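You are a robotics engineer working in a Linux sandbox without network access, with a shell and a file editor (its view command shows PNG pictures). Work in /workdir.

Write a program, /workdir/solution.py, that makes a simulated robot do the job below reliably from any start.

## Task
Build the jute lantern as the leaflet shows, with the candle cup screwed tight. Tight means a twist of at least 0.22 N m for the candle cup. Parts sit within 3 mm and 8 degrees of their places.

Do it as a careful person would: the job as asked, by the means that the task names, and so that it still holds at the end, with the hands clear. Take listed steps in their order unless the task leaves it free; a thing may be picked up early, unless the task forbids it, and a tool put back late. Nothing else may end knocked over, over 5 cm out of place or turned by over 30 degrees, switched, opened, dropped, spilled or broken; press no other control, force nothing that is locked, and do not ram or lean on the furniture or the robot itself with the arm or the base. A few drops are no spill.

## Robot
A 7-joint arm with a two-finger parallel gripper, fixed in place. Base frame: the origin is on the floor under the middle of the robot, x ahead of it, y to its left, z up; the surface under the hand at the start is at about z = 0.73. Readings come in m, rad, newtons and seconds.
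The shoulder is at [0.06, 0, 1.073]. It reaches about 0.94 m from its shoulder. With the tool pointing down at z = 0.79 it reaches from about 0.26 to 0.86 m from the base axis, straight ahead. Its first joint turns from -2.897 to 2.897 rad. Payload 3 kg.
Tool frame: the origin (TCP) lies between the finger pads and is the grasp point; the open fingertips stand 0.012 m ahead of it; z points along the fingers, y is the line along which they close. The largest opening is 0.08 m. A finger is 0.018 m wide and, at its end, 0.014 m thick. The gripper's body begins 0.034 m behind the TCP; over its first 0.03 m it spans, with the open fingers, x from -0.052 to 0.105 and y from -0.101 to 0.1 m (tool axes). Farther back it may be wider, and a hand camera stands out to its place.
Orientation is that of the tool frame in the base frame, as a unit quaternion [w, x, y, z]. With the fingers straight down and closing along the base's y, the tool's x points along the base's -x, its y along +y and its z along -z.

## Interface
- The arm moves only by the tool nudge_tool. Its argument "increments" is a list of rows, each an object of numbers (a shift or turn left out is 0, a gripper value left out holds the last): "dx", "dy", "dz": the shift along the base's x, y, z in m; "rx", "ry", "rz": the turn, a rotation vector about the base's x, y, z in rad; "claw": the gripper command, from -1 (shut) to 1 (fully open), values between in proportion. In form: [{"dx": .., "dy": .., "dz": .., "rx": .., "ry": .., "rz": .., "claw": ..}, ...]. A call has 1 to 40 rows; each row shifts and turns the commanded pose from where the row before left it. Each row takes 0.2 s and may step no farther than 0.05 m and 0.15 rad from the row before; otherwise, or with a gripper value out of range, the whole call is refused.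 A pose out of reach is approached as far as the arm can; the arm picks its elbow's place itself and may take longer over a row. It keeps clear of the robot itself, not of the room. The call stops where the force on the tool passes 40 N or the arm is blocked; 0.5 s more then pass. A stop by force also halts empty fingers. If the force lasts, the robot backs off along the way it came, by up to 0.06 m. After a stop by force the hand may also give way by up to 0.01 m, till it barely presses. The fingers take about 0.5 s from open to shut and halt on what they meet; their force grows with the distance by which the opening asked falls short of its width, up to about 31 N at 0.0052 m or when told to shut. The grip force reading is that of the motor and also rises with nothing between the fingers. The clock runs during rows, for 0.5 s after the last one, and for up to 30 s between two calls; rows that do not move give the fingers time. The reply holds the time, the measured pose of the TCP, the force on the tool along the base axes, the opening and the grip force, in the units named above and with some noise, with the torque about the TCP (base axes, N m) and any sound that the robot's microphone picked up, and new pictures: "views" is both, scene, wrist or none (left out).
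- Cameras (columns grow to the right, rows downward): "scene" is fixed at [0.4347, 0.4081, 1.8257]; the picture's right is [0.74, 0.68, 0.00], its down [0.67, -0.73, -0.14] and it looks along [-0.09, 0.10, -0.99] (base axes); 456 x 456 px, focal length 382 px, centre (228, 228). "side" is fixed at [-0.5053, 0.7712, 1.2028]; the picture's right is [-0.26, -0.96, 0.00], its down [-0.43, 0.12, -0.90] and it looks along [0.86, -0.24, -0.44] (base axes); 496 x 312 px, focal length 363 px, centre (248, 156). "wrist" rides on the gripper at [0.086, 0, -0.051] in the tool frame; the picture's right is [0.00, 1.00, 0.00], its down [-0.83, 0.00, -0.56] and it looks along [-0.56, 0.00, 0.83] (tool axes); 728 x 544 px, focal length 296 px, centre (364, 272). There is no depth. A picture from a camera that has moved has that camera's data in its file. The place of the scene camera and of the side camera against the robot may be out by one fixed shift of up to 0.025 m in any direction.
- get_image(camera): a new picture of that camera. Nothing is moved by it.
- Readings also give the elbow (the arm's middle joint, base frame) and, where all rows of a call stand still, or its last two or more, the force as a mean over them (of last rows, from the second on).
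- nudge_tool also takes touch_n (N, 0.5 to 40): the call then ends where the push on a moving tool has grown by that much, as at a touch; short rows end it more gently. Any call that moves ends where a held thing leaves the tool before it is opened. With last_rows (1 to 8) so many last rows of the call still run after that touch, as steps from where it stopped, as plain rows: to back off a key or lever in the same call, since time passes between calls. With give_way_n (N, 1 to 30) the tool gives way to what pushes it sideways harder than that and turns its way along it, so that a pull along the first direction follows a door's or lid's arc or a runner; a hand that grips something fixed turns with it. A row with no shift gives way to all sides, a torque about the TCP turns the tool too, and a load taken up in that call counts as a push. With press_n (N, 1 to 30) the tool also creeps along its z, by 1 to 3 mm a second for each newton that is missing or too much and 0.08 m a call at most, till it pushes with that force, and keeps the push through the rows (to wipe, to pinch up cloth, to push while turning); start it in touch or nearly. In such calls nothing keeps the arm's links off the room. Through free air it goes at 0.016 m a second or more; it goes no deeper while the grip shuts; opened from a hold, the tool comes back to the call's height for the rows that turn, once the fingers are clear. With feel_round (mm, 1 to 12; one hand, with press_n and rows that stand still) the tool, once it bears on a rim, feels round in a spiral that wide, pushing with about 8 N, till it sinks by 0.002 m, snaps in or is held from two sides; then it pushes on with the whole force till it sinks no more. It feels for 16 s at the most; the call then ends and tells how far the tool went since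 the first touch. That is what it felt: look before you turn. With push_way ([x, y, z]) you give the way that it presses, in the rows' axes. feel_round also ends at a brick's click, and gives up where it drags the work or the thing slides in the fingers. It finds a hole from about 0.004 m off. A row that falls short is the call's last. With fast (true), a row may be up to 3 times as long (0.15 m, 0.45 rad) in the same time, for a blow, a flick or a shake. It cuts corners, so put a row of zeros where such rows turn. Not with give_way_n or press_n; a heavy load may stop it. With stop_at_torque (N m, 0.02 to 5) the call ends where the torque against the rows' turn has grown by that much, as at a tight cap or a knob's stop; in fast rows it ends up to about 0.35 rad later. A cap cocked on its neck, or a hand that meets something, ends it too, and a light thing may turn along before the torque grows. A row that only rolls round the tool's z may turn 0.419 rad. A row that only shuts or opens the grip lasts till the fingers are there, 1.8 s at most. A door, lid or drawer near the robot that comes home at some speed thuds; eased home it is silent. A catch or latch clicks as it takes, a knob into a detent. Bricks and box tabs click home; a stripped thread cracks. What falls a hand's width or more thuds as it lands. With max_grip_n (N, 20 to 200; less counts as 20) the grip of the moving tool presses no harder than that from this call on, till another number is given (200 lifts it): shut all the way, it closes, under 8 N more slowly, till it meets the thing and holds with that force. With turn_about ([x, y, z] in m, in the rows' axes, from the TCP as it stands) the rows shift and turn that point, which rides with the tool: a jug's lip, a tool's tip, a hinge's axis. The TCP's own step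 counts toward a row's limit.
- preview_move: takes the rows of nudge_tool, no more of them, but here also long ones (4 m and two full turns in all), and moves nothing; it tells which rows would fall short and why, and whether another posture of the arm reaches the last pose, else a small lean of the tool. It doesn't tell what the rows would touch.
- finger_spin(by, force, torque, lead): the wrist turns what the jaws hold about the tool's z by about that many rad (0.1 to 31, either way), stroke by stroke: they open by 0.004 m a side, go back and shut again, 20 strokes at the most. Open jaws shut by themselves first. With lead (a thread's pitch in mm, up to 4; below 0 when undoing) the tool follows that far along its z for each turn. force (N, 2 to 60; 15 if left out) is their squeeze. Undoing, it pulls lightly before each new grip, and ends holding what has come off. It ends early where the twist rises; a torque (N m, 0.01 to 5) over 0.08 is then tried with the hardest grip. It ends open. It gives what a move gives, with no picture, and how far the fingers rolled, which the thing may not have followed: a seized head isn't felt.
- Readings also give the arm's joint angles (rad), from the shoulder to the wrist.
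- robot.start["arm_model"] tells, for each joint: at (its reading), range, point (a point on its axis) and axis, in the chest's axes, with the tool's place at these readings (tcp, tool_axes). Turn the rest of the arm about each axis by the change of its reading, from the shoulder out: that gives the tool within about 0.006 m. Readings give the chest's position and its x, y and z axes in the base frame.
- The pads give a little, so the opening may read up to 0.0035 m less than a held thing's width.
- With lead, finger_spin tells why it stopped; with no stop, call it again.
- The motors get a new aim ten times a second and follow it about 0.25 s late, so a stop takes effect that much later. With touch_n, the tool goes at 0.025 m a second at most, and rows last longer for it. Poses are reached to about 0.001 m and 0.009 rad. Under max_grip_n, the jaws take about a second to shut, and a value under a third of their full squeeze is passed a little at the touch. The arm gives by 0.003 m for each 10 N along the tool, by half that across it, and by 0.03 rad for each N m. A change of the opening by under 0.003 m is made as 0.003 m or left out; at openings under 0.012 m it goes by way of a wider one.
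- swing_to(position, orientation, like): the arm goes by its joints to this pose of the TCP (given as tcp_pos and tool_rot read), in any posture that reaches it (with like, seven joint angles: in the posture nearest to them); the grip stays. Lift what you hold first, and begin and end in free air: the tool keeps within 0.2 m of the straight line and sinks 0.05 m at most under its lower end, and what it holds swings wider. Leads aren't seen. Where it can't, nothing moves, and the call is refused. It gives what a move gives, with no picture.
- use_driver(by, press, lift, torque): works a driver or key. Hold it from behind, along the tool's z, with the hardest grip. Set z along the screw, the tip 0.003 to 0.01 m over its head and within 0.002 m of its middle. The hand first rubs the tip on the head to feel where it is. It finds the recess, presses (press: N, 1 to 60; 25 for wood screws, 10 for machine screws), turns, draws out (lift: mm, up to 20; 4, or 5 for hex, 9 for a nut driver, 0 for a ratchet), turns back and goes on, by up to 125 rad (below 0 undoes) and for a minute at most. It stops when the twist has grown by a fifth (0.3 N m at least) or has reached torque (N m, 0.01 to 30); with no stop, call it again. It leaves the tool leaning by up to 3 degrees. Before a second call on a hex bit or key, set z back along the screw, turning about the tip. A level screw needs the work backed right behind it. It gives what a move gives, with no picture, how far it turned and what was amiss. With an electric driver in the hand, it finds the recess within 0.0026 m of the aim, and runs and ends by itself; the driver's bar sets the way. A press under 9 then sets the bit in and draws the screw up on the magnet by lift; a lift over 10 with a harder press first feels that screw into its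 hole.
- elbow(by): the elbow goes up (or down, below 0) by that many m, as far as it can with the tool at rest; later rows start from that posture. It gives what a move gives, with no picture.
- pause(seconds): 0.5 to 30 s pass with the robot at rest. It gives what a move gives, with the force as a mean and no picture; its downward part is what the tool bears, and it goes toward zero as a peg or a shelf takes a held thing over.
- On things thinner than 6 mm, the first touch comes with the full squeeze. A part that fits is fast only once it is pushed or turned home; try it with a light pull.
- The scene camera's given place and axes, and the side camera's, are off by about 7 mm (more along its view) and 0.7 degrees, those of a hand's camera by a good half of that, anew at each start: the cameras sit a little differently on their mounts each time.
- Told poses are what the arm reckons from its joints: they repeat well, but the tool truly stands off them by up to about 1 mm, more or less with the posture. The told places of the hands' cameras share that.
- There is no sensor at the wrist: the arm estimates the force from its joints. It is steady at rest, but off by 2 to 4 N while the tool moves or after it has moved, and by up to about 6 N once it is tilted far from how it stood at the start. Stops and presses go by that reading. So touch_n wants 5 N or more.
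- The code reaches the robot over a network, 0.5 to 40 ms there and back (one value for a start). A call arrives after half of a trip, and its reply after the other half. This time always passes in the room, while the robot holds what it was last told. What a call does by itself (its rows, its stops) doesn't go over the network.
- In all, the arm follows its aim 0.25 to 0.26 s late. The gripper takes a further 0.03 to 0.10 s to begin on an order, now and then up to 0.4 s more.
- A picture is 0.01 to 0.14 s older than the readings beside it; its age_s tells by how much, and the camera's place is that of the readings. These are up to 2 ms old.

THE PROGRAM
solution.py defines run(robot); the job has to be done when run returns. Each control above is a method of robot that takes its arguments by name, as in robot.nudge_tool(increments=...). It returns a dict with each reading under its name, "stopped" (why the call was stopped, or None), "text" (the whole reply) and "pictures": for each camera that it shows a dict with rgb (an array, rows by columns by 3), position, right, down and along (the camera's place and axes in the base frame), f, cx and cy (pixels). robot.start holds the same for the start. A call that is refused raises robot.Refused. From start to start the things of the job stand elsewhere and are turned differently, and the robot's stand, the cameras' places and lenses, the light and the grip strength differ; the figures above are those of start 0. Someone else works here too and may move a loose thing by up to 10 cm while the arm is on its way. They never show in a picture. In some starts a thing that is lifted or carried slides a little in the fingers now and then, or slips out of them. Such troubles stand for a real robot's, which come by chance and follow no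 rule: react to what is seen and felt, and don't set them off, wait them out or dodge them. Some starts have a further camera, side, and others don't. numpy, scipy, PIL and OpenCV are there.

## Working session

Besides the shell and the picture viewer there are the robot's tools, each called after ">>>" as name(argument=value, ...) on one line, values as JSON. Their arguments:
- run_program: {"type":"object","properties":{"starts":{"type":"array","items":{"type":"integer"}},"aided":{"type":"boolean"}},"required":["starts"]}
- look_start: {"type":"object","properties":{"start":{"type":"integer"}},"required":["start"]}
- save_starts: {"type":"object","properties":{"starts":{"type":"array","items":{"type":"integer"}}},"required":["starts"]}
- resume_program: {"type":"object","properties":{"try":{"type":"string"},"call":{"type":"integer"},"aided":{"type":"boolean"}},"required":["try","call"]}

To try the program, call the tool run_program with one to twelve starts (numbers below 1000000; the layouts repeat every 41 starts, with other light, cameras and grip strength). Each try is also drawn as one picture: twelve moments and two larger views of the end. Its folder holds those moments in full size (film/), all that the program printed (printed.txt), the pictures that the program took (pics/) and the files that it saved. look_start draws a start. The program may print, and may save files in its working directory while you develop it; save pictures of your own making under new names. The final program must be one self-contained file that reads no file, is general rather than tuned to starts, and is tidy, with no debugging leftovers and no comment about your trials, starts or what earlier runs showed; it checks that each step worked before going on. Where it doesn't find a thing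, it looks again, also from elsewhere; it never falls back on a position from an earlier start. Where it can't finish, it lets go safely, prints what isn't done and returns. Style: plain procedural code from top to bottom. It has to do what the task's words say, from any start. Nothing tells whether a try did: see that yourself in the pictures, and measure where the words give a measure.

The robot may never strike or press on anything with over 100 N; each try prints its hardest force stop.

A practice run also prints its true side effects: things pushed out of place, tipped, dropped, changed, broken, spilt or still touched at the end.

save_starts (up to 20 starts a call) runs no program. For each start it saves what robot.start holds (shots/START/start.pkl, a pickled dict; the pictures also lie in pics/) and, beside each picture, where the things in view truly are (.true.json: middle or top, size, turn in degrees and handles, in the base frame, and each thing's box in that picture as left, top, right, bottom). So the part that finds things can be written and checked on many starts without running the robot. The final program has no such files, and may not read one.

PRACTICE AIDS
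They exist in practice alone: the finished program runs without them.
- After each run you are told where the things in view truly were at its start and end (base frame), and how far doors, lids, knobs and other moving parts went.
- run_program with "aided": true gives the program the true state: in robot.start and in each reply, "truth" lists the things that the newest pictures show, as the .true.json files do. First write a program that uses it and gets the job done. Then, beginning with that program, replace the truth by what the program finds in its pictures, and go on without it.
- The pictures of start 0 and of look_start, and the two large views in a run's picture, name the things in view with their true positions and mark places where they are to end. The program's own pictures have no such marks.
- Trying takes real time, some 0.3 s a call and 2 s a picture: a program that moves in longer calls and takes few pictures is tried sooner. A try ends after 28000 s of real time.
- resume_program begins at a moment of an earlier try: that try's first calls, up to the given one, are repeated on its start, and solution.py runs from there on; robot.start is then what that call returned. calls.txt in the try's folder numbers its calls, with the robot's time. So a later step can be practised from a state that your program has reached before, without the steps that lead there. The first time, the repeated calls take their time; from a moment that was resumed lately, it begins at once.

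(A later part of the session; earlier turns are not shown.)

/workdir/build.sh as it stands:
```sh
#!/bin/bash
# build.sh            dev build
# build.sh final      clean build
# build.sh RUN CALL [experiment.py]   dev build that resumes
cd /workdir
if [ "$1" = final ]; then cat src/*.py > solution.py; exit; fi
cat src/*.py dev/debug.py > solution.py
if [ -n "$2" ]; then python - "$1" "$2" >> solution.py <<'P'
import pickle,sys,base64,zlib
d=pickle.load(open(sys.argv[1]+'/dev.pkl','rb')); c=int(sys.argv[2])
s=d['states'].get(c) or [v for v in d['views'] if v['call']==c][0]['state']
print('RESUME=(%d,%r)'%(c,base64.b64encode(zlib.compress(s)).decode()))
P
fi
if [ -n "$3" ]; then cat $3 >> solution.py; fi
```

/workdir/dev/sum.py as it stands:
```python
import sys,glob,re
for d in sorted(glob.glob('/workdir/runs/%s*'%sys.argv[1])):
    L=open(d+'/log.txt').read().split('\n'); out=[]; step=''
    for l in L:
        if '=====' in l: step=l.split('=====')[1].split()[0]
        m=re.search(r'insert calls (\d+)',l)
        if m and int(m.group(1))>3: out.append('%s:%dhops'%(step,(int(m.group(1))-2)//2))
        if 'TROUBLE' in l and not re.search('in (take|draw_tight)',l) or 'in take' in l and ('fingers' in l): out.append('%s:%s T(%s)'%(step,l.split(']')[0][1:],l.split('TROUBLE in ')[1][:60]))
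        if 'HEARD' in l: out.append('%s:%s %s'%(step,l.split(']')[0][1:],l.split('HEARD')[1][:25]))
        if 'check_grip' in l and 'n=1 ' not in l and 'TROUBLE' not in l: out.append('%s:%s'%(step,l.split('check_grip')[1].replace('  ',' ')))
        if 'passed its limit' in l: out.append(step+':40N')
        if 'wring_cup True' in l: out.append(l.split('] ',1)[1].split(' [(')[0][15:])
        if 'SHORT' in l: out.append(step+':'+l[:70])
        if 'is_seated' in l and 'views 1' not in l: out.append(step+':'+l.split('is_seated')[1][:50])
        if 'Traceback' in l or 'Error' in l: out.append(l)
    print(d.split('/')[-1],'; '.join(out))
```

```bash
cd /workdir && cat dev/x_drop2.py; for r in runs/032_* runs/033_*; do echo "== $(basename $r)"; grep -h "INJECT\|LANDED\|landed\|tilt\|RESULT" $r/log.txt | cut -c1-190; done | head -90
```

```text
# ---- practice only: lets the held part go at a chosen row of the carry
D.drop = None
_getattr = Counting.__getattr__
def _inj(s, n):
    g = _getattr(s, n)
    if n != 'nudge_tool': return g
    def h(**k):
        if D.drop is not None and getattr(D, 'w', None) and D.w.held:
            rows = k['increments']
            if D.drop < len(rows):
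                rows = [dict(r) for r in rows[:D.drop + 3]]; rows[D.drop]['claw'] = claw(min(0.08, D.w.held.width + 0.012)); k['increments'] = rows + [{}] * 2
                log('INJECT', D.w.held.kind.name, 'row', D.drop, mm(D.w.tool[:3, 3])); D.drop = None; D.w.held.width = 1.0
            else: D.drop -= len(rows)
        return g(**k)
    return h
Counting.__getattr__ = _inj
def brief(t): return t and f"{t['name'][-6:]} {t['centre']} yaw {t['yaw']} tilt {t['tilt']} z {t['foot_top_z']}"
def shortcut(w):
    """bearings, floor, cup, candle without the drums"""
    global shows
    D.w = w
    see_through(w, FOOT, STEPS[0][2]); h = BASE
    for k in RINGS: w.built.append(thing(k, upright(UP * h))); h += k.height
    _s = shows; shows = lambda w, v, k, p: k is WHITE or _s(w, v, k, p)
    for w.done in (8, 9, 10, 11): see_through(w, *STEPS[w.done][1:])
    w.done = 12
def build(w):
    shortcut(w)
    dice = np.random.default_rng(int(abs(w.foot[0, 3]) * 1e5))
    for n in range(4):
        D.drop = int(dice.integers(10, 42))
        try: STEPS[12][2](w, PANEL)
        except Trouble as e:
            w.held = None; free_hand(w); before = w.tool[:3, 3].copy()
            look_down(w, before, 0.8, 0.42)
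            T = [t for t in D.truth if 'panel' in t['name'] and (t['tilt'] > 3 or t['centre'][2] > 0.79)]
            log('DROPPED', ' | '.join(brief(t) for t in T))
            T = [t for t in T if all(np.linalg.norm(np.array(t['centre']) - c) > 0.01 for c in getattr(D, 'seen', []))]
            for t in T[:1]:
                D.seen = getattr(D, 'seen', []) + [np.array(t['centre'])]
                look_down(w, np.array(t['centre']), 2.0); look_down(w, np.array(t['centre']), 0.3, 0.27)
    STATES[D.calls] = state(w); log('===== end', mm(w.foot[:3, 3]))
    w.done = len(STEPS)
== 032_start1
[53 v17] DROP candle cup 0.12 0.0 [27.3, -599.4, 738.9] {'name': 'candle cup', 'centre': [0.027, -0.598, 0.75], 'size': [0.044, 0.044, 0.024], 'yaw': -34.0, 'tilt': 0, 'foot_top_z': [0.738, 
[77 v22] DROP candle 0.02 0.0 [183.9, -472.6, 738.1] {'name': 'battery candle', 'centre': [0.184, -0.472, 0.764], 'size': [0.036, 0.036, 0.053], 'yaw': 21.0, 'tilt': 0, 'foot_top_z': [0.738,
[181 v47] DROP white drum 0.06 0.0 [503.1, -48.2, 739.4] {'name': 'wound drum', 'centre': [0.504, -0.047, 0.747], 'size': [0.04, 0.04, 0.018], 'yaw': -61.0, 'tilt': 0, 'foot_top_z': [0.738, 
[201 v52] DROP red drum 0.18 0.3 [569.0, 64.3, 738.7] {'name': 'wound drum', 'centre': [0.565, 0.057, 0.749], 'size': [0.052, 0.052, 0.022], 'yaw': -155.0, 'tilt': 0, 'foot_top_z': [0.738, 0
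[234 v61] DROP walnut disc 0.06 0.0 [475.2, 14.9, 739.0] {'name': 'walnut disc', 'centre': [0.474, 0.015, 0.743], 'size': [0.032, 0.032, 0.01], 'yaw': 58.0, 'tilt': 0, 'foot_top_z': [0.738, 
== 032_start12
[63 v19] DROP candle cup 0.02 0.0 [605.0, -124.8, 738.3] {'name': 'candle cup', 'centre': [0.605, -0.125, 0.75], 'size': [0.044, 0.044, 0.024], 'yaw': -173.0, 'tilt': 0, 'foot_top_z': [0.738
[84 v24] DROP candle 0.02 0.0 [569.1, -242.8, 738.9] {'name': 'battery candle', 'centre': [0.57, -0.243, 0.764], 'size': [0.036, 0.036, 0.053], 'yaw': 147.0, 'tilt': 0, 'foot_top_z': [0.738,
[105 v29] DROP panel 0.02 0.0 [666.2, -198.9, 739.0] {'name': 'wound shade panel', 'centre': [0.666, -0.198, 0.783], 'size': [0.076, 0.007, 0.09], 'yaw': -94.0, 'tilt': 0, 'foot_top_z': [0.7
[125 v34] DROP panel 0.02 0.0 [715.6, -202.8, 738.4] {'name': 'wound shade panel', 'centre': [0.714, -0.203, 0.783], 'size': [0.076, 0.007, 0.09], 'yaw': -94.0, 'tilt': 1, 'foot_top_z': [0.7
[146 v39] DROP white drum 0.02 0.3 [557.0, 398.4, 738.7] {'name': 'wound drum', 'centre': [0.557, 0.399, 0.747], 'size': [0.04, 0.04, 0.018], 'yaw': -16.0, 'tilt': 0, 'foot_top_z': [0.738, 0
[166 v44] DROP red drum 0.12 0.3 [555.2, 582.2, 737.6] {'name': 'wound drum', 'centre': [0.555, 0.581, 0.749], 'size': [0.052, 0.052, 0.022], 'yaw': 2.0, 'tilt': 0, 'foot_top_z': [0.738, 0.7
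[187 v49] DROP walnut disc 0.06 0.0 [499.2, 341.5, 738.4] {'name': 'walnut disc', 'centre': [0.499, 0.342, 0.743], 'size': [0.032, 0.032, 0.01], 'yaw': -105.0, 'tilt': 0, 'foot_top_z': [0.73
== 032_start2
[55 v17] DROP candle cup 0.06 0.0 [447.7, 266.4, 737.7] {'name': 'candle cup', 'centre': [0.448, 0.267, 0.75], 'size': [0.044, 0.044, 0.024], 'yaw': 131.0, 'tilt': 0, 'foot_top_z': [0.738, 0
[76 v22] DROP candle 0.12 0.0 [552.4, 154.1, 739.4] {'name': 'battery candle', 'centre': [0.553, 0.155, 0.764], 'size': [0.036, 0.036, 0.053], 'yaw': -148.0, 'tilt': 0, 'foot_top_z': [0.738,
[96 v27] DROP panel 0.12 0.3 [493.3, 320.2, 738.1] {'name': 'wound shade panel', 'centre': [0.492, 0.331, 0.783], 'size': [0.076, 0.007, 0.09], 'yaw': -49.0, 'tilt': 9, 'foot_top_z': [0.738,
[116 v32] DROP panel 0.12 0.3 [585.9, 214.7, 738.2] {'name': 'wound shade panel', 'centre': [0.582, 0.229, 0.783], 'size': [0.076, 0.007, 0.09], 'yaw': -49.0, 'tilt': 9, 'foot_top_z': [0.738
[135 v37] DROP white drum 0.18 0.3 [93.8, 540.4, 738.2] {'name': 'wound drum', 'centre': [0.096, 0.54, 0.747], 'size': [0.04, 0.04, 0.018], 'yaw': -71.0, 'tilt': 0, 'foot_top_z': [0.738, 0.7
[174 v47] DROP walnut disc 0.06 0.0 [0.5, 595.9, 738.0] {'name': 'walnut disc', 'centre': [0.0, 0.597, 0.743], 'size': [0.032, 0.032, 0.01], 'yaw': 25.0, 'tilt': 0, 'foot_top_z': [0.738, 0.7
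== 032_start3
[54 v17] DROP candle cup 0.18 0.0 [475.9, 322.8, 738.6] {'name': 'candle cup', 'centre': [0.476, 0.323, 0.75], 'size': [0.044, 0.044, 0.024], 'yaw': -29.0, 'tilt': 0, 'foot_top_z': [0.738, 0
[73 v22] DROP candle 0.18 0.0 [612.2, 173.8, 736.5] {'name': 'battery candle', 'centre': [0.611, 0.172, 0.764], 'size': [0.036, 0.036, 0.053], 'yaw': 83.0, 'tilt': 0, 'foot_top_z': [0.738, 0
[94 v27] DROP panel 0.02 0.0 [617.4, 250.0, 738.1] {'name': 'wound shade panel', 'centre': [0.613, 0.246, 0.783], 'size': [0.076, 0.007, 0.09], 'yaw': -45.0, 'tilt': 9, 'foot_top_z': [0.738,
[114 v32] DROP panel 0.06 0.0 [652.7, 285.3, 738.4] {'name': 'wound shade panel', 'centre': [0.652, 0.285, 0.783], 'size': [0.076, 0.007, 0.09], 'yaw': -45.0, 'tilt': 0, 'foot_top_z': [0.738
[135 v37] DROP white drum 0.06 0.3 [77.4, 639.4, 738.6] {'name': 'wound drum', 'centre': [0.078, 0.64, 0.747], 'size': [0.04, 0.04, 0.018], 'yaw': 11.0, 'tilt': 0, 'foot_top_z': [0.738, 0.75
[156 v42] DROP red drum 0.02 0.3 [22.8, 700.0, 737.7] {'name': 'wound drum', 'centre': [0.023, 0.699, 0.749], 'size': [0.052, 0.052, 0.022], 'yaw': -43.0, 'tilt': 0, 'foot_top_z': [0.738, 0.
[177 v47] DROP walnut disc 0.12 0.0 [129.9, 561.3, 738.4] {'name': 'walnut disc', 'centre': [0.129, 0.561, 0.743], 'size': [0.032, 0.032, 0.01], 'yaw': 4.0, 'tilt': 0, 'foot_top_z': [0.738, 
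== 032_start5
[55 v17] DROP candle cup 0.02 0.0 [609.3, 149.0, 738.8] {'name': 'candle cup', 'centre': [0.609, 0.149, 0.75], 'size': [0.044, 0.044, 0.024], 'yaw': -19.0, 'tilt': 0, 'foot_top_z': [0.738, 0
[74 v22] DROP candle 0.06 0.3 [492.7, 247.9, 738.8] {'name': 'battery candle', 'centre': [0.492, 0.249, 0.764], 'size': [0.036, 0.036, 0.053], 'yaw': 36.0, 'tilt': 0, 'foot_top_z': [0.738, 0
[95 v27] DROP panel 0.02 0.3 [596.4, 279.0, 737.8] {'name': 'wound shade panel', 'centre': [0.596, 0.279, 0.783], 'size': [0.076, 0.007, 0.09], 'yaw': -47.0, 'tilt': 0, 'foot_top_z': [0.738,
[116 v32] DROP panel 0.06 0.0 [691.9, 176.7, 738.1] {'name': 'wound shade panel', 'centre': [0.688, 0.172, 0.783], 'size': [0.076, 0.007, 0.09], 'yaw': -47.0, 'tilt': 9, 'foot_top_z': [0.738
[135 v37] DROP white drum 0.12 0.0 [36.8, 569.9, 738.4] {'name': 'wound drum', 'centre': [0.036, 0.569, 0.747], 'size': [0.04, 0.04, 0.018], 'yaw': 113.0, 'tilt': 0, 'foot_top_z': [0.738, 0.
[156 v42] DROP red drum 0.02 0.0 [97.0, 691.8, 738.0] {'name': 'wound drum', 'centre': [0.097, 0.691, 0.749], 'size': [0.052, 0.052, 0.022], 'yaw': 74.0, 'tilt': 0, 'foot_top_z': [0.738, 0.7
[177 v47] DROP walnut disc 0.02 0.3 [197.5, 484.0, 738.4] {'name': 'walnut disc', 'centre': [0.198, 0.484, 0.743], 'size': [0.032, 0.032, 0.01], 'yaw': -125.0, 'tilt': 0, 'foot_top_z': [0.73
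== 032_start7
[57 v17] DROP candle cup 0.02 0.3 [467.1, 389.5, 738.5] {'name': 'candle cup', 'centre': [0.467, 0.39, 0.75], 'size': [0.044, 0.044, 0.024], 'yaw': 32.0, 'tilt': 0, 'foot_top_z': [0.738, 0.7
[78 v22] DROP candle 0.02 0.3 [704.5, 250.2, 736.3] {'name': 'battery candle', 'centre': [0.705, 0.25, 0.764], 'size': [0.036, 0.036, 0.053], 'yaw': 11.0, 'tilt': 0, 'foot_top_z': [0.738, 0.
[97 v27] DROP panel 0.18 0.0 [680.3, 331.7, 738.4] {'name': 'wound shade panel', 'centre': [0.675, 0.328, 0.783], 'size': [0.076, 0.007, 0.09], 'yaw': -48.0, 'tilt': 9, 'foot_top_z': [0.738,
[118 v32] DROP panel 0.02 0.0 [549.5, 402.9, 738.0] {'name': 'wound shade panel', 'centre': [0.554, 0.407, 0.783], 'size': [0.076, 0.007, 0.09], 'yaw': -48.0, 'tilt': 9, 'foot_top_z': [0.738
[139 v37] DROP white drum 0.02 0.3 [130.5, 695.7, 738.4] {'name': 'wound drum', 'centre': [0.131, 0.696, 0.747], 'size': [0.04, 0.04, 0.018], 'yaw': 29.0, 'tilt': 0, 'foot_top_z': [0.738, 0.
[160 v42] DROP red drum 0.12 0.0 [20.8, 741.8, 737.5] {'name': 'wound drum', 'centre': [0.021, 0.741, 0.749], 'size': [0.052, 0.052, 0.022], 'yaw': 102.0, 'tilt': 0, 'foot_top_z': [0.738, 0.
[179 v47] DROP walnut disc 0.12 0.0 [125.6, 607.1, 738.8] {'name': 'walnut disc', 'centre': [0.126, 0.609, 0.743], 'size': [0.032, 0.032, 0.01], 'yaw': 75.0, 'tilt': 0, 'foot_top_z': [0.738,
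== 033_start1
[193 v55] INJECT panel row 10 [214.9, -499.7, 1049.6]
[199 v56] DROPPED  panel [0.403, -0.41, 0.734] yaw -79.0 tilt 90 z [0.73, 0.737]
[218 v61] INJECT panel row 8 [251.0, -533.3, 1049.5]
[223 v62] DROPPED  panel [0.403, -0.41, 0.734] yaw -79.0 tilt 90 z [0.73, 0.737] |  panel [0.286, -0.37, 0.752] yaw -112.0 tilt 97 z [0.729, 0.775]
[242 v67] INJECT panel row 8 [119.2, -601.8, 1049.1]
[247 v68] DROPPED  panel [0.403, -0.41, 0.734] yaw -79.0 tilt 90 z [0.73, 0.737] |  panel [0.284, -0.376, 0.751] yaw -103.0 tilt 94 z [0.729, 0.772] |  panel [0.345, -0.43, 0.748] yaw 167.0 
[265 v73] INJECT panel row 4 [156.4, -636.1, 838.7]
[271 v74] DROPPED  panel [0.403, -0.41, 0.734] yaw -79.0 tilt 90 z [0.73, 0.737] |  panel [0.284, -0.377, 0.751] yaw -103.0 tilt 94 z [0.729, 0.772] |  panel [0.345, -0.43, 0.748] yaw 167.0 
== 033_start12
[170 v48] INJECT panel row 5 [676.7, -59.0, 838.2]
[176 v49] DROPPED  panel [0.67, -0.059, 0.783] yaw -94.0 tilt 9 z [0.738, 0.828]
[198 v55] INJECT panel row 4 [668.0, 219.1, 1045.2]
[203 v56] DROPPED  panel [0.67, -0.059, 0.783] yaw -94.0 tilt 9 z [0.738, 0.828] |  panel [0.655, 0.158, 0.921] yaw -102.0 tilt 10 z [0.87, 0.972]
[224 v61] INJECT panel row 0 [668.5, 220.9, 1045.3]
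[230 v63] DROPPED  panel [0.671, -0.059, 0.783] yaw -94.0 tilt 9 z [0.738, 0.828] |  panel [0.655, 0.158, 0.921] yaw -102.0 tilt 10 z [0.87, 0.972] |  panel [0.722, 0.237, 0.734] yaw -9.0 ti
[249 v68] INJECT panel row 7 [726.2, -62.2, 1047.8]
[254 v69] DROPPED  panel [0.671, -0.059, 0.783] yaw -94.0 tilt 9 z [0.738, 0.828] |  panel [0.671, 0.089, 0.768] yaw 166.0 tilt 90 z [0.73, 0.806] |  panel [0.655, 0.158, 0.921] yaw -102.0 t
== 033_start15
[169 v48] INJECT panel row 0 [657.8, 117.2, 1045.9]
[174 v49] DROPPED  panel [0.659, 0.116, 0.915] yaw -95.0 tilt 1 z [0.87, 0.96]
[192 v54] INJECT panel row 4 [663.4, -106.1, 838.3]
[198 v55] DROPPED  panel [0.658, -0.106, 0.783] yaw -92.0 tilt 9 z [0.738, 0.828] |  panel [0.659, 0.116, 0.915] yaw -95.0 tilt 1 z [0.87, 0.96]
[217 v60] INJECT panel row 8 [709.8, -247.1, 1049.4]
[222 v61] DROPPED  panel [0.658, -0.106, 0.783] yaw -92.0 tilt 9 z [0.738, 0.828] |  panel [0.659, 0.116, 0.915] yaw -95.0 tilt 1 z [0.87, 0.96]
[234 v64] INJECT panel row 0 [714.0, -106.8, 1049.9]
[239 v65] DROPPED  panel [0.658, -0.106, 0.783] yaw -92.0 tilt 9 z [0.738, 0.828] |  panel [0.72, -0.106, 0.783] yaw -92.0 tilt 9 z [0.738, 0.828] |  panel [0.659, 0.116, 0.915] yaw -95.0 ti
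== 033_start2
[162 v46] INJECT panel row 6 [585.1, 214.6, 838.5]
[179 v50] INJECT panel row 7 [493.1, 320.3, 837.7]
[185 v51] DROPPED  panel [0.498, 0.325, 0.783] yaw -49.0 tilt 9 z [0.738, 0.828]
[203 v56] INJECT panel row 8 [623.2, 247.5, 838.8]
[209 v57] DROPPED  panel [0.498, 0.325, 0.783] yaw -49.0 tilt 9 z [0.738, 0.828] |  panel [0.628, 0.253, 0.783] yaw -49.0 tilt 9 z [0.738, 0.828]
[242 v66] INJECT panel row 3 [585.7, 215.7, 1049.1]
[247 v67] DROPPED  panel [0.498, 0.325, 0.783] yaw -49.0 tilt 9 z [0.738, 0.828] |  panel [0.628, 0.253, 0.783] yaw -49.0 tilt 9 z [0.738, 0.828]
== 033_start5
[168 v48] INJECT panel row 2 [387.5, 487.7, 1045.9]
[173 v49] DROPPED  panel [0.411, 0.453, 0.923] yaw -56.0 tilt 15 z [0.87, 0.976]
[191 v54] INJECT panel row 4 [632.7, 312.7, 838.8]
[197 v55] DROPPED  panel [0.411, 0.453, 0.923] yaw -56.0 tilt 15 z [0.87, 0.976] |  panel [0.629, 0.308, 0.783] yaw -47.0 tilt 9 z [0.738, 0.828]
[216 v60] INJECT panel row 2 [691.6, 176.2, 1049.9]
[222 v61] DROPPED  panel [0.411, 0.453, 0.923] yaw -56.0 tilt 15 z [0.87, 0.976] |  panel [0.629, 0.309, 0.783] yaw -47.0 tilt 9 z [0.738, 0.828] |  panel [0.619, 0.221, 0.748] yaw -51.0 til
[244 v67] INJECT panel row 3 [387.5, 487.9, 1047.1]
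[249 v68] DROPPED  panel [0.411, 0.453, 0.923] yaw -55.0 tilt 15 z [0.87, 0.976] |  panel [0.629, 0.308, 0.783] yaw -47.0 tilt 9 z [0.738, 0.828] |  panel [0.619, 0.221, 0.748] yaw -51.0 til
== 033_start8
```

```bash
cd /workdir && ./build.sh && python -c "import ast;ast.parse(open('solution.py').read())"
```

```text
(no output)
```

>>> run_program(starts=[43,45,46,48,50,51,55,57], aided=true)

```text
start 43: the program ran to its end; ended at 897 s after 524 calls; force stops 0; side effects: none; picture: runs/056_start43/film.png
truly, at the start (base frame, m): wound drum middle [0.185, 0.751, 0.747], turned -135.0 degrees; walnut disc middle [-0.057, 0.653, 0.743], turned 159.0 degrees; wound drum middle [0.067, 0.634, 0.749], turned -85.0 degrees; walnut disc middle [0.0, 0.596, 0.743], turned 25.0 degrees; wound drum middle [0.17, 0.56, 0.748], turned -65.0 degrees; walnut disc middle [0.035, 0.495, 0.743], turned -47.0 degrees; wound drum middle [0.093, 0.541, 0.747], turned -71.0 degrees; slotted lantern floor middle [0.327, 0.194, 0.748], turned 18.0 degrees; battery candle middle [0.554, 0.155, 0.764], turned -148.0 degrees; wound shade panel middle [0.494, 0.321, 0.783], turned -49.0 degrees; wound shade panel middle [0.531, 0.354, 0.783], turned -49.0 degrees; wound shade panel middle [0.586, 0.215, 0.783], turned -49.0 degrees; wound shade panel middle [0.624, 0.248, 0.783], turned -49.0 degrees; lantern roof middle [0.459, 0.112, 0.756], turned -145.0 degrees; candle cup middle [0.448, 0.267, 0.75], turned 131.0 degrees; shade board middle [0.476, 0.212, 0.739], turned -49.0 degrees
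truly, at the end (base frame, m): wound drum middle [0.275, 0.459, 0.765], turned 98.0 degrees; walnut disc middle [0.275, 0.458, 0.843], turned 78.0 degrees; wound drum middle [0.275, 0.458, 0.797], turned -125.0 degrees; walnut disc middle [0.275, 0.458, 0.781], turned -31.0 degrees; wound drum middle [0.275, 0.459, 0.828], turned -104.0 degrees; walnut disc middle [0.275, 0.458, 0.813], turned -86.0 degrees; wound drum middle [0.275, 0.459, 0.857], turned -110.0 degrees; slotted lantern floor middle [0.275, 0.458, 0.876], turned 28.0 degrees; battery candle middle [0.275, 0.459, 0.924], turned -76.0 degrees; wound shade panel middle [0.313, 0.479, 0.917], turned -62.0 degrees; wound shade panel middle [0.256, 0.494, 0.917], turned -152.0 degrees; wound shade panel middle [0.237, 0.438, 0.917], turned -62.0 degrees; wound shade panel middle [0.295, 0.421, 0.916], turned -152.0 degrees; lantern roof middle [0.275, 0.458, 0.97], turned -62.0 degrees; candle cup middle [0.275, 0.458, 0.898], turned -33.0 degrees; lantern foot middle [0.275, 0.458, 0.813], turned -61.0 degrees
The lantern is built.

start 45: the program ran to its end; ended at 975 s after 545 calls; force stops 0; side effects: none; picture: runs/056_start45/film.png
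truly, at the start (base frame, m): wound drum middle [0.594, 0.484, 0.749], turned -2.0 degrees; walnut disc middle [0.428, 0.405, 0.743], turned -171.0 degrees; wound drum middle [0.512, 0.475, 0.749], turned 139.0 degrees; walnut disc middle [0.397, 0.609, 0.743], turned -1.0 degrees; wound drum middle [0.485, 0.327, 0.748], turned 15.0 degrees; walnut disc middle [0.377, 0.416, 0.743], turned 175.0 degrees; wound drum middle [0.403, 0.526, 0.747], turned -74.0 degrees; slotted lantern floor middle [0.363, -0.118, 0.748], turned -13.0 degrees; battery candle middle [0.483, -0.089, 0.764], turned -71.0 degrees; wound shade panel middle [0.548, -0.053, 0.783], turned -90.0 degrees; wound shade panel middle [0.598, -0.053, 0.783], turned -90.0 degrees; wound shade panel middle [0.548, -0.193, 0.783], turned -90.0 degrees; wound shade panel middle [0.598, -0.193, 0.783], turned -90.0 degrees; lantern roof middle [0.374, -0.268, 0.756], turned -118.0 degrees; candle cup middle [0.496, -0.273, 0.75], turned 134.0 degrees; lantern foot middle [0.515, 0.17, 0.813], turned -90.0 degrees
truly, at the end (base frame, m): wound drum middle [0.514, 0.169, 0.765], turned -19.0 degrees; walnut disc middle [0.515, 0.17, 0.813], turned 103.0 degrees; wound drum middle [0.514, 0.169, 0.797], turned 74.0 degrees; walnut disc middle [0.515, 0.169, 0.781], turned -63.0 degrees; wound drum middle [0.514, 0.169, 0.828], turned -24.0 degrees; walnut disc middle [0.515, 0.17, 0.843], turned 113.0 degrees; wound drum middle [0.515, 0.17, 0.857], turned -137.0 degrees; slotted lantern floor middle [0.515, 0.17, 0.876], turned -19.0 degrees; battery candle middle [0.515, 0.17, 0.924], turned 0.0 degrees; wound shade panel middle [0.501, 0.129, 0.917], turned 161.0 degrees; wound shade panel middle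 [0.555, 0.156, 0.917], turned -109.0 degrees; wound shade panel middle [0.529, 0.21, 0.917], turned 161.0 degrees; wound shade panel middle [0.474, 0.183, 0.917], turned -109.0 degrees; lantern roof middle [0.515, 0.169, 0.97], turned -19.0 degrees; candle cup middle [0.515, 0.17, 0.898], turned -26.0 degrees; lantern foot middle [0.515, 0.17, 0.813], turned -107.0 degrees
Setback: the red drum is not where it was seen.
The lantern is built.

start 46: the program ran to its end; ended at 1296 s after 714 calls; force stops 0; side effects: none; picture: runs/056_start46/film.png
truly, at the start (base frame, m): wound drum middle [0.274, 0.525, 0.749], turned 70.0 degrees; walnut disc middle [0.093, 0.529, 0.743], turned 94.0 degrees; wound drum middle [0.097, 0.692, 0.749], turned 74.0 degrees; walnut disc middle [0.158, 0.625, 0.743], turned 130.0 degrees; wound drum middle [0.243, 0.747, 0.746], turned 152.0 degrees; walnut disc middle [0.198, 0.484, 0.743], turned -125.0 degrees; wound drum middle [0.037, 0.57, 0.747], turned 113.0 degrees; slotted lantern floor middle [0.454, 0.16, 0.748], turned -47.0 degrees; battery candle middle [0.493, 0.249, 0.764], turned 36.0 degrees; wound shade panel middle [0.596, 0.279, 0.783], turned -47.0 degrees; wound shade panel middle [0.633, 0.313, 0.783], turned -47.0 degrees; wound shade panel middle [0.692, 0.177, 0.783], turned -47.0 degrees; wound shade panel middle [0.728, 0.211, 0.783], turned -47.0 degrees; lantern roof middle [0.563, 0.043, 0.756], turned -47.0 degrees; candle cup middle [0.609, 0.149, 0.75], turned -19.0 degrees; shade board middle [0.582, 0.17, 0.739], turned -47.0 degrees
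truly, at the end (base frame, m): wound drum middle [0.386, 0.413, 0.765], turned 31.0 degrees; walnut disc middle [0.386, 0.413, 0.813], turned -13.0 degrees; wound drum middle [0.386, 0.414, 0.797], turned 55.0 degrees; walnut disc middle [0.386, 0.414, 0.843], turned 90.0 degrees; wound drum middle [0.385, 0.413, 0.828], turned 86.0 degrees; walnut disc middle [0.385, 0.413, 0.781], turned -166.0 degrees; wound drum middle [0.385, 0.414, 0.857], turned 49.0 degrees; slotted lantern floor middle [0.386, 0.413, 0.876], turned -66.0 degrees; battery candle middle [0.386, 0.414, 0.924], turned 85.0 degrees; wound shade panel middle [0.498, 0.469, 0.734], turned -44.0 degrees; wound shade panel middle [0.403, 0.374, 0.917], turned -156.0 degrees; wound shade panel middle [0.347, 0.396, 0.917], turned -66.0 degrees; wound shade panel middle [0.368, 0.452, 0.917], turned -156.0 degrees; lantern roof middle [0.386, 0.413, 0.97], turned 24.0 degrees; candle cup middle [0.386, 0.413, 0.898], turned 154.0 degrees; lantern foot middle [0.386, 0.413, 0.813], turned -63.0 degrees
Setback: the arm did not get where it was sent.
Setback: the panel slipped out of the fingers.
Setback: the panel does not look right from close by.
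Setback: the panel does not go in.
The lantern is built.

start 48: the program ran to its end; ended at 944 s after 533 calls; force stops 0; side effects: none; picture: runs/056_start48/film.png
truly, at the start (base frame, m): wound drum middle [0.285, 0.704, 0.749], turned -45.0 degrees; walnut disc middle [-0.021, 0.693, 0.743], turned -45.0 degrees; wound drum middle [0.021, 0.742, 0.749], turned 102.0 degrees; walnut disc middle [0.083, 0.651, 0.743], turned -13.0 degrees; wound drum middle [0.197, 0.83, 0.748], turned 110.0 degrees; walnut disc middle [0.125, 0.607, 0.743], turned 75.0 degrees; wound drum middle [0.13, 0.696, 0.747], turned 29.0 degrees; slotted lantern floor middle [0.408, 0.267, 0.748], turned -100.0 degrees; battery candle middle [0.705, 0.25, 0.764], turned 11.0 degrees; wound shade panel middle [0.549, 0.403, 0.783], turned -48.0 degrees; wound shade panel middle [0.587, 0.436, 0.783], turned -48.0 degrees; wound shade panel middle [0.643, 0.299, 0.783], turned -48.0 degrees; wound shade panel middle [0.68, 0.332, 0.783], turned -48.0 degrees; lantern roof middle [0.614, 0.17, 0.756], turned -106.0 degrees; candle cup middle [0.467, 0.39, 0.75], turned 32.0 degrees; drum board middle [0.12, 0.707, 0.737], turned -45.0 degrees
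truly, at the end (base frame, m): wound drum middle [0.35, 0.52, 0.765], turned -60.0 degrees; walnut disc middle [0.35, 0.52, 0.843], turned -106.0 degrees; wound drum middle [0.35, 0.519, 0.797], turned 31.0 degrees; walnut disc middle [0.351, 0.52, 0.813], turned -91.0 degrees; wound drum middle [0.35, 0.519, 0.828], turned -16.0 degrees; walnut disc middle [0.35, 0.52, 0.781], turned 38.0 degrees; wound drum middle [0.35, 0.52, 0.857], turned -7.0 degrees; slotted lantern floor middle [0.35, 0.52, 0.876], turned -62.0 degrees; battery candle middle [0.35, 0.52, 0.924], turned 152.0 degrees; wound shade panel middle [0.389, 0.54, 0.917], turned -62.0 degrees; wound shade panel middle [0.37, 0.482, 0.917], turned -152.0 degrees; wound shade panel middle [0.33, 0.558, 0.917], turned -152.0 degrees; wound shade panel middle [0.313, 0.499, 0.917], turned -62.0 degrees; lantern roof middle [0.35, 0.52, 0.97], turned -62.0 degrees; candle cup middle [0.35, 0.52, 0.898], turned -134.0 degrees; lantern foot middle [0.35, 0.52, 0.813], turned -60.0 degrees
The lantern is built.

start 50: the program ran to its end; ended at 1160 s after 649 calls; force stops 1, the hardest at 40 N; side effects: none; picture: runs/056_start50/film.png
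truly, at the start (base frame, m): wound drum middle [0.273, 0.592, 0.749], turned -77.0 degrees; walnut disc middle [-0.056, 0.623, 0.743], turned -133.0 degrees; wound drum middle [0.023, 0.582, 0.749], turned 101.0 degrees; walnut disc middle [0.107, 0.55, 0.743], turned 40.0 degrees; wound drum middle [0.16, 0.73, 0.748], turned 132.0 degrees; walnut disc middle [0.104, 0.465, 0.743], turned -109.0 degrees; wound drum middle [0.187, 0.536, 0.747], turned 81.0 degrees; slotted lantern floor middle [0.342, 0.189, 0.748], turned -86.0 degrees; battery candle middle [0.513, 0.137, 0.764], turned 150.0 degrees; wound shade panel middle [0.494, 0.284, 0.783], turned -42.0 degrees; wound shade panel middle [0.528, 0.321, 0.783], turned -42.0 degrees; wound shade panel middle [0.598, 0.191, 0.783], turned -42.0 degrees; wound shade panel middle [0.632, 0.228, 0.783], turned -42.0 degrees; lantern roof middle [0.58, 0.059, 0.756], turned -142.0 degrees; candle cup middle [0.428, 0.258, 0.75], turned -41.0 degrees; shade board middle [0.489, 0.174, 0.739], turned -42.0 degrees
truly, at the end (base frame, m): wound drum middle [0.314, 0.414, 0.765], turned -28.0 degrees; walnut disc middle [0.314, 0.415, 0.813], turned -141.0 degrees; wound drum middle [0.314, 0.413, 0.797], turned 54.0 degrees; walnut disc middle [0.315, 0.414, 0.843], turned -60.0 degrees; wound drum middle [0.314, 0.414, 0.828], turned 84.0 degrees; walnut disc middle [0.315, 0.414, 0.781], turned -172.0 degrees; wound drum middle [0.314, 0.414, 0.857], turned 39.0 degrees; slotted lantern floor middle [0.314, 0.414, 0.876], turned -64.0 degrees; battery candle middle [0.314, 0.415, 0.924], turned 176.0 degrees; wound shade panel middle [0.332, 0.375, 0.917], turned -154.0 degrees; wound shade panel middle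 [0.353, 0.433, 0.917], turned -64.0 degrees; wound shade panel middle [0.295, 0.453, 0.917], turned -154.0 degrees; wound shade panel middle [0.278, 0.396, 0.917], turned -64.0 degrees; lantern roof middle [0.313, 0.413, 0.97], turned -64.0 degrees; candle cup middle [0.314, 0.414, 0.898], turned 152.0 degrees; lantern foot middle [0.314, 0.414, 0.813], turned -64.0 degrees
Setback: the walnut disc slipped out of the fingers.
Setback: the walnut disc slipped out of the fingers.
Setback: the floor slipped out of the fingers.
The lantern is built.

start 51: the program ran to its end; ended at 893 s after 520 calls; force stops 0; side effects: none; picture: runs/056_start51/film.png
truly, at the start (base frame, m): wound drum middle [0.562, 0.463, 0.749], turned 30.0 degrees; walnut disc middle [0.456, 0.644, 0.743], turned -101.0 degrees; wound drum middle [0.506, 0.559, 0.749], turned 71.0 degrees; walnut disc middle [0.383, 0.564, 0.743], turned 83.0 degrees; wound drum middle [0.556, 0.364, 0.748], turned 39.0 degrees; walnut disc middle [0.421, 0.425, 0.743], turned 150.0 degrees; wound drum middle [0.485, 0.455, 0.747], turned -90.0 degrees; slotted lantern floor middle [0.386, 0.012, 0.748], turned -96.0 degrees; battery candle middle [0.529, 0.036, 0.764], turned -160.0 degrees; wound shade panel middle [0.569, -0.018, 0.783], turned -96.0 degrees; wound shade panel middle [0.618, -0.023, 0.783], turned -96.0 degrees; wound shade panel middle [0.554, -0.157, 0.783], turned -96.0 degrees; wound shade panel middle [0.603, -0.162, 0.783], turned -96.0 degrees; lantern roof middle [0.388, -0.115, 0.756], turned 86.0 degrees; candle cup middle [0.49, -0.182, 0.75], turned 53.0 degrees; lantern foot middle [0.515, 0.22, 0.813], turned -90.0 degrees
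truly, at the end (base frame, m): wound drum middle [0.516, 0.219, 0.765], turned -57.0 degrees; walnut disc middle [0.516, 0.218, 0.781], turned -143.0 degrees; wound drum middle [0.515, 0.218, 0.797], turned 30.0 degrees; walnut disc middle [0.515, 0.218, 0.843], turned 41.0 degrees; wound drum middle [0.515, 0.218, 0.828], turned 19.0 degrees; walnut disc middle [0.515, 0.219, 0.813], turned 153.0 degrees; wound drum middle [0.516, 0.219, 0.857], turned -132.0 degrees; slotted lantern floor middle [0.515, 0.219, 0.876], turned -112.0 degrees; battery candle middle [0.516, 0.219, 0.924], turned 177.0 degrees; wound shade panel middle [0.531, 0.257, 0.917], turned -22.0 degrees; wound shade panel middle [0.476, 0.235, 0.917], turned -112.0 degrees; wound shade panel middle [0.555, 0.203, 0.917], turned -112.0 degrees; wound shade panel middle [0.499, 0.179, 0.917], turned -22.0 degrees; lantern roof middle [0.514, 0.219, 0.97], turned 157.0 degrees; candle cup middle [0.515, 0.219, 0.898], turned -113.0 degrees; lantern foot middle [0.515, 0.219, 0.813], turned -110.0 degrees
The lantern is built.

start 55: the program ran to its end; ended at 924 s after 518 calls; force stops 0; side effects: none; picture: runs/056_start55/film.png
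truly, at the start (base frame, m): wound drum middle [0.113, 0.395, 0.749], turned -91.0 degrees; walnut disc middle [-0.025, 0.566, 0.743], turned -45.0 degrees; wound drum middle [0.053, 0.644, 0.749], turned -45.0 degrees; walnut disc middle [0.077, 0.56, 0.743], turned 90.0 degrees; wound drum middle [0.119, 0.709, 0.748], turned -13.0 degrees; walnut disc middle [0.216, 0.505, 0.743], turned -3.0 degrees; wound drum middle [0.164, 0.472, 0.747], turned 154.0 degrees; slotted lantern floor middle [0.397, 0.13, 0.748], turned -151.0 degrees; battery candle middle [0.702, 0.11, 0.764], turned -142.0 degrees; wound shade panel middle [0.537, 0.242, 0.783], turned -45.0 degrees; wound shade panel middle [0.572, 0.278, 0.783], turned -45.0 degrees; wound shade panel middle [0.636, 0.144, 0.783], turned -45.0 degrees; wound shade panel middle [0.671, 0.18, 0.783], turned -45.0 degrees; lantern roof middle [0.505, 0.043, 0.756], turned 137.0 degrees; candle cup middle [0.519, 0.171, 0.75], turned -15.0 degrees; drum board middle [0.116, 0.58, 0.737], turned -45.0 degrees
truly, at the end (base frame, m): wound drum middle [0.35, 0.378, 0.765], turned -151.0 degrees; walnut disc middle [0.35, 0.378, 0.813], turned -106.0 degrees; wound drum middle [0.349, 0.379, 0.797], turned -105.0 degrees; walnut disc middle [0.35, 0.378, 0.843], turned 29.0 degrees; wound drum middle [0.35, 0.378, 0.828], turned -78.0 degrees; walnut disc middle [0.349, 0.379, 0.781], turned 4.0 degrees; wound drum middle [0.35, 0.378, 0.857], turned 115.0 degrees; slotted lantern floor middle [0.35, 0.378, 0.876], turned -150.0 degrees; battery candle middle [0.35, 0.379, 0.924], turned -22.0 degrees; wound shade panel middle [0.387, 0.4, 0.917], turned -60.0 degrees; wound shade panel middle [0.372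, 0.341, 0.917], turned -150.0 degrees; wound shade panel middle [0.33, 0.413, 0.917], turned -150.0 degrees; wound shade panel middle [0.313, 0.357, 0.917], turned -60.0 degrees; lantern roof middle [0.35, 0.379, 0.97], turned -150.0 degrees; candle cup middle [0.35, 0.378, 0.898], turned 171.0 degrees; lantern foot middle [0.35, 0.378, 0.813], turned -61.0 degrees
The lantern is built.

start 57: the program ran to its end; ended at 997 s after 549 calls; force stops 0; side effects: none; picture: runs/056_start57/film.png
truly, at the start (base frame, m): wound drum middle [0.632, 0.241, 0.749], turned 169.0 degrees; walnut disc middle [0.431, 0.307, 0.743], turned -121.0 degrees; wound drum middle [0.56, 0.427, 0.749], turned 32.0 degrees; walnut disc middle [0.453, 0.516, 0.743], turned -20.0 degrees; wound drum middle [0.697, 0.375, 0.748], turned -25.0 degrees; walnut disc middle [0.463, 0.37, 0.743], turned 148.0 degrees; wound drum middle [0.548, 0.276, 0.747], turned -91.0 degrees; slotted lantern floor middle [0.448, -0.165, 0.748], turned 92.0 degrees; battery candle middle [0.617, -0.364, 0.764], turned -6.0 degrees; wound shade panel middle [0.627, -0.152, 0.783], turned -91.0 degrees; wound shade panel middle [0.677, -0.152, 0.783], turned -91.0 degrees; wound shade panel middle [0.625, -0.292, 0.783], turned -91.0 degrees; wound shade panel middle [0.675, -0.292, 0.783], turned -91.0 degrees; lantern roof middle [0.42, -0.311, 0.756], turned 20.0 degrees; candle cup middle [0.564, -0.246, 0.75], turned 16.0 degrees; drum board middle [0.535, 0.365, 0.737], turned -90.0 degrees
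truly, at the end (base frame, m): wound drum middle [0.565, 0.07, 0.765], turned 131.0 degrees; walnut disc middle [0.565, 0.071, 0.781], turned 178.0 degrees; wound drum middle [0.564, 0.07, 0.797], turned -29.0 degrees; walnut disc middle [0.564, 0.07, 0.843], turned -81.0 degrees; wound drum middle [0.565, 0.07, 0.828], turned -87.0 degrees; walnut disc middle [0.565, 0.07, 0.813], turned 132.0 degrees; wound drum middle [0.565, 0.071, 0.857], turned -153.0 degrees; slotted lantern floor middle [0.565, 0.07, 0.876], turned 164.0 degrees; battery candle middle [0.565, 0.07, 0.924], turned 135.0 degrees; wound shade panel middle [0.552, 0.029, 0.917], turned 164.0 degrees; wound shade panel middle [0.606, 0.058, 0.917], turned -106.0 degrees; wound shade panel middle [0.577, 0.109, 0.917], turned 164.0 degrees; wound shade panel middle [0.523, 0.082, 0.917], turned -106.0 degrees; lantern roof middle [0.565, 0.071, 0.97], turned 74.0 degrees; candle cup middle [0.565, 0.071, 0.898], turned -167.0 degrees; lantern foot middle [0.565, 0.071, 0.813], turned -106.0 degrees
The lantern is built.
```

```bash
cd /workdir; python dev/sum.py 056 | sed 's/ T \[[^]]*\]//' | cut -c1-700; echo; sed -n '/===== 12/,$p' runs/056_start46/log.txt | grep -v "  stop\|locate" | cut -c1-200 | head -70; grep -B2 -A3 SHORT runs/056_start46/log.txt | cut -c1-220 | head
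```

```text
056_start43 10:[367 v106] follow SHORT [-0.7, 4.0, -0.2] at [276.7, 450.7, 903.9] j [; turned 16.1
056_start45 1:2hops; 1:58 v17  thud; 3:92 v25 T(examine the red drum is not where it was seen last fit 0.03); turned 17.2
056_start46 5:[150 v38] follow SHORT [-2.2, -2.3, 8.2] at [247.7, 751.2, 782.4] j [ ; 5:8hops; turned 17.8; 14:497 v134 T(follow the panel slipped out of the fingers last fit 0.68); 14: False panel views 3 like 0.97 e=0.13 off [0.4, -0; 14:523 v144 T(examine the panel does not look right from close by last fit); 14: False panel views 3 like 0.08 e=0.11 off [0.4, -0; 14:614 v157 T(insert the panel does not go in last fit 0.18); 14:621 v157  thud
056_start48 1:57 v17  thud; 5:4hops; turned 14.9
056_start50 1:55 v17  thud; 2:72 v21  thud; 2:72 v21 T(follow the walnut disc slipped out of the fingers last fit 0); 2: False walnut disc views 3 like 0.03 e=0.55 off [0; 4:173 v48 T(follow the walnut disc slipped out of the fingers last fit 0); 4:173 v48 T(take the walnut disc slipped out of the fingers last fit 0.7); 8:325 v88 T(follow the floor slipped out of the fingers last fit 0.69); 8:325 v88 T(take the floor slipped out of the fingers last fit 0.69); 10:40N; turned 19.0; 11:2hops; 15: e=0.80 n=31 slide [0.4, -0.0, 4.5] twist [-0. -0. -0.2] err [0.4, 0.1, -0.9] yaw 0.4
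056_start51 1:56 v17  thud; turned 19.7
056_start55 1:55 v17  thud; 3:1hops; 7:1hops; turned 15.9
056_start57 3:1hops; turned 16.0

[435 v119] ===== 12 panel
[440 v121] examine panel e=0.54 at [597.1, 279.1, 738.0] lean 0.0 err [1.1, 0.1, 0.0] yaw 0.0 pitch 0 open 0.015 wrist 1.0 room 11.899999618530273
[446 v122] take e=0.62 bias [-0.4, 0.0, 0.2] width 4.9 f 42.4 inhand [0.6, -0.1, 75.5] j [ 0.2  0.5  0.3  2.  -0.3  0.7 -1.7]
[452 v124] check_grip e=0.73 n=1 slide [0.0, -0.1, 0.0] twist [-0.2  0.  -0. ] err [-0.1, -0.6, 0.9] yaw 0.6
[456 v124] insert calls 2 off [1.1, -0.1, 2.5] F [-0.4, -2.3, 6.8]
[460 v125] is_seated True panel views 1 like 1.00 e=0.59 off [0.7, 0.1, 0.4] err [0.0, -0.2, -0.9] yaw -0.4 t=841 real=1741
[460 v125] ===== 13 panel
[465 v127] examine panel e=0.57 at [692.6, 176.6, 738.0] lean 0.0 err [0.6, -0.4, -0.0] yaw 0.1 pitch 0 open 0.015 wrist 1.2 room 11.899999618530273
[471 v128] take e=0.63 bias [-0.7, 0.0, 0.1] width 4.9 f 42.1 inhand [-0.5, 0.1, 75.2] j [ 0.   0.7  0.3  1.8 -0.3  0.7 -1.9]
[477 v130] check_grip e=0.74 n=1 slide [0.5, 0.0, -0.2] twist [0.1 0.3 0.2] err [0.4, -0.2, 0.1] yaw 0.1
[481 v130] insert calls 2 off [0.0, 0.1, 3.2] F [0.2, -2.2, 4.2]
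[485 v131] is_seated True panel views 1 like 1.00 e=0.58 off [-0.3, 0.1, 0.9] err [0.7, -0.2, -1.1] yaw -0.3 t=882 real=1798
[485 v131] ===== 14 panel
[490 v133] examine panel e=0.53 at [633.6, 313.1, 738.1] lean 0.0 err [0.6, 0.1, 0.1] yaw 0.1 pitch 0 open 0.023 wrist 1.0 room 20.0
[496 v134] take e=0.68 bias [-0.5, 0.0, 0.3] width 4.9 f 42.1 inhand [0.1, 0.4, 75.1] j [ 0.2  0.7  0.3  1.8 -0.3  0.7 -1.6]
[497 v134] TROUBLE in follow the panel slipped out of the fingers last fit 0.68
[502 v135] find_lantern_again [386.2, 413.5, 730.0]
[509 v138] is_seated False panel views 3 like 0.97 e=0.13 off [0.4, -0.5, -0.2] err [20.7, 57.3, -0.5] yaw 89.5 t=918 real=1825
[517 v142] rummage panel 0.45@[403.8, 418.7, 881.2] lean 12 .
[517 v142] stuck_on_lantern 1 .
[517 v142] ===== 14 panel
[523 v144] TROUBLE in examine the panel does not look right from close by last fit 0.25
[523 v144] TROUBLE in take the panel does not look right from close by last fit 0.25
[528 v145] find_lantern_again [386.2, 413.4, 730.0]
[535 v148] is_seated False panel views 3 like 0.08 e=0.11 off [0.4, -0.6, -0.2] err [20.6, 57.3, -0.5] yaw 89.5 t=960 real=1858
[543 v152] rummage panel 0.46@[404.7, 419.3, 881.6] lean 11 .
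[543 v152] stuck_on_lantern 1 .
[543 v152] ===== 14 panel
[545 v152] swing_to  None [0.3165, 0.4294, 1.1202] None [ 0.99 -0.18  0.04  2.14  0.01  1.17 -0.81]
[550 v154] examine panel e=0.34 at [421.9, 428.6, 877.7] lean 0.0 err [-3.1, -2.4, 5.7] yaw -1.0 pitch 0 open 0.023 wrist 0.4 room 3.200000047683716
[556 v155] take e=0.41 bias [-2.3, 0.0, -0.2] width 4.8 f 41.7 inhand [-0.6, 0.2, 75.2] j [ 0.9  0.1 -0.   2.1 -0.   0.9 -1.1]
[562 v157] check_grip e=0.37 n=1 slide [0.1, -0.1, 0.1] twist [-0.  -0.5  0.1] err [-0.4, 0.1, 6.9] yaw 0.2
[614 v157] TROUBLE in insert the panel does not go in last fit 0.18
[621 v157] HEARD thud
[621 v157] set_down [421.9, 428.6, 877.7] F [1.1, -1.3, 1.0] j [ 0.8  0.1  0.1  2.1 -0.   0.9 -1.1]
[625 v158] find_lantern_again [385.9, 413.5, 730.0]
[625 v158] ===== 14 panel
[637 v162] rummage fallen panel 0.56@[497.4, 469.6, 729.7] lean 0 .
[637 v162] survey panel[497,470]55 roof[564,44]50 panel[729,212]46 panel[633,314]46
[642 v164] examine panel e=0.56 at [728.7, 210.9, 737.7] lean 0.0 err [0.7, -0.1, -0.3] yaw -0.0 pitch 0 open 0.023 wrist 1.2 room 20.0
[648 v165] take e=0.60 bias [-0.7, 0.0, -0.1] width 5.3 f 42.1 inhand [-0.1, 0.2, 74.9] j [ 0.2  0.8  0.1  1.6 -0.1  0.8 -2. ]
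[654 v167] check_grip e=0.79 n=1 slide [0.6, 0.0, -0.2] twist [0.  0.3 0. ] err [0.6, 0.3, -0.3] yaw 0.1
[658 v167] insert calls 2 off [-0.3, 0.3, 2.1] F [-1.5, -1.5, 6.7]
[662 v168] is_seated True panel views 1 like 1.00 e=0.72 off [-0.3, -0.6, -0.2] err [0.6, 1.0, -1.0] yaw 0.2 t=1214 real=2635
[662 v168] ===== 15 panel
[667 v170] examine panel e=0.58 at [634.0, 313.7, 738.0] lean 0.0 err [1.0, -0.3, 0.0] yaw 0.1 pitch 0 open 0.023 wrist 1.0 room 20.0
[673 v171] take e=0.65 bias [0.6, -0.0, -0.3] width 5.3 f 41.8 inhand [-0.3, 0.3, 74.4] j [ 0.4  0.6  0.1  1.8 -0.1  0.7 -1.7]
[679 v173] check_grip e=0.74 n=1 slide [-0.2, -0.0, 0.1] twist [ 0.  -0.1  0.3] err [0.5, 0.6, 0.1] yaw -0.4
[683 v173] insert calls 2 off [-0.3, -0.0, 2.5] F [-0.5, -1.9, 7.1]
[687 v174] is_seated True panel views 1 like 1.00 e=0.58 off [-0.5, 0.0, 0.9] err [0.7, 0.3, -1.4] yaw 0.2 t=1256 real=2692
[687 v174] ===== 16 roof
[692 v176] examine roof e=0.56 at [564.0, 43.6, 738.0] lean 0.0 err [1.0, 0.6, -0.0] yaw -0.0 pitch 0 open 0.036 wrist 0.1 room 20.0
[698 v177] take e=0.47 bias [0.5, 0.2, -0.5] width 18.5 f 41.9 inhand [0.2, 0.1, 32.6] j [ 0.2  0.4 -0.1  2.4  0.1  0.4 -1. ]
[704 v179] check_grip e=0.58 n=1 slide [0.0, 0.1, -0.1] twist [-0.   0.3 -0.1] err [0.0, 0.6, 0.1] yaw 0.4
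[708 v179] insert calls 2 off [0.0, 0.3, 2.9] F [0.7, -0.5, 1.9]
[712 v180] is_seated True roof views 1 like 1.00 e=0.67 off [0.1, 0.2, 0.1] err [0.1, 0.7, 0.9] yaw 0.4 t=1294 real=2731
[141 v36] ===== 5 yellow drum
[149 v38] examine yellow drum e=0.67 at [240.9, 746.0, 736.0] lean 17.1 err [0.1, 0.9, -0.5] yaw -0.0 pitch 0 open 0.062 wrist 0.2 room -7.099999904632568
[150 v38] follow SHORT [-2.2, -2.3, 8.2] at [247.7, 751.2, 782.4] j [ 1.3   1.42  0.03  0.47  0.06  1.4  -1.07] 
[150 v38] TROUBLE in take the arm did not get where it was sent last fit 0.4
[156 v39] find_lantern_again [385.3, 414.0, 730.0]
[156 v39] ===== 5 yellow drum
```

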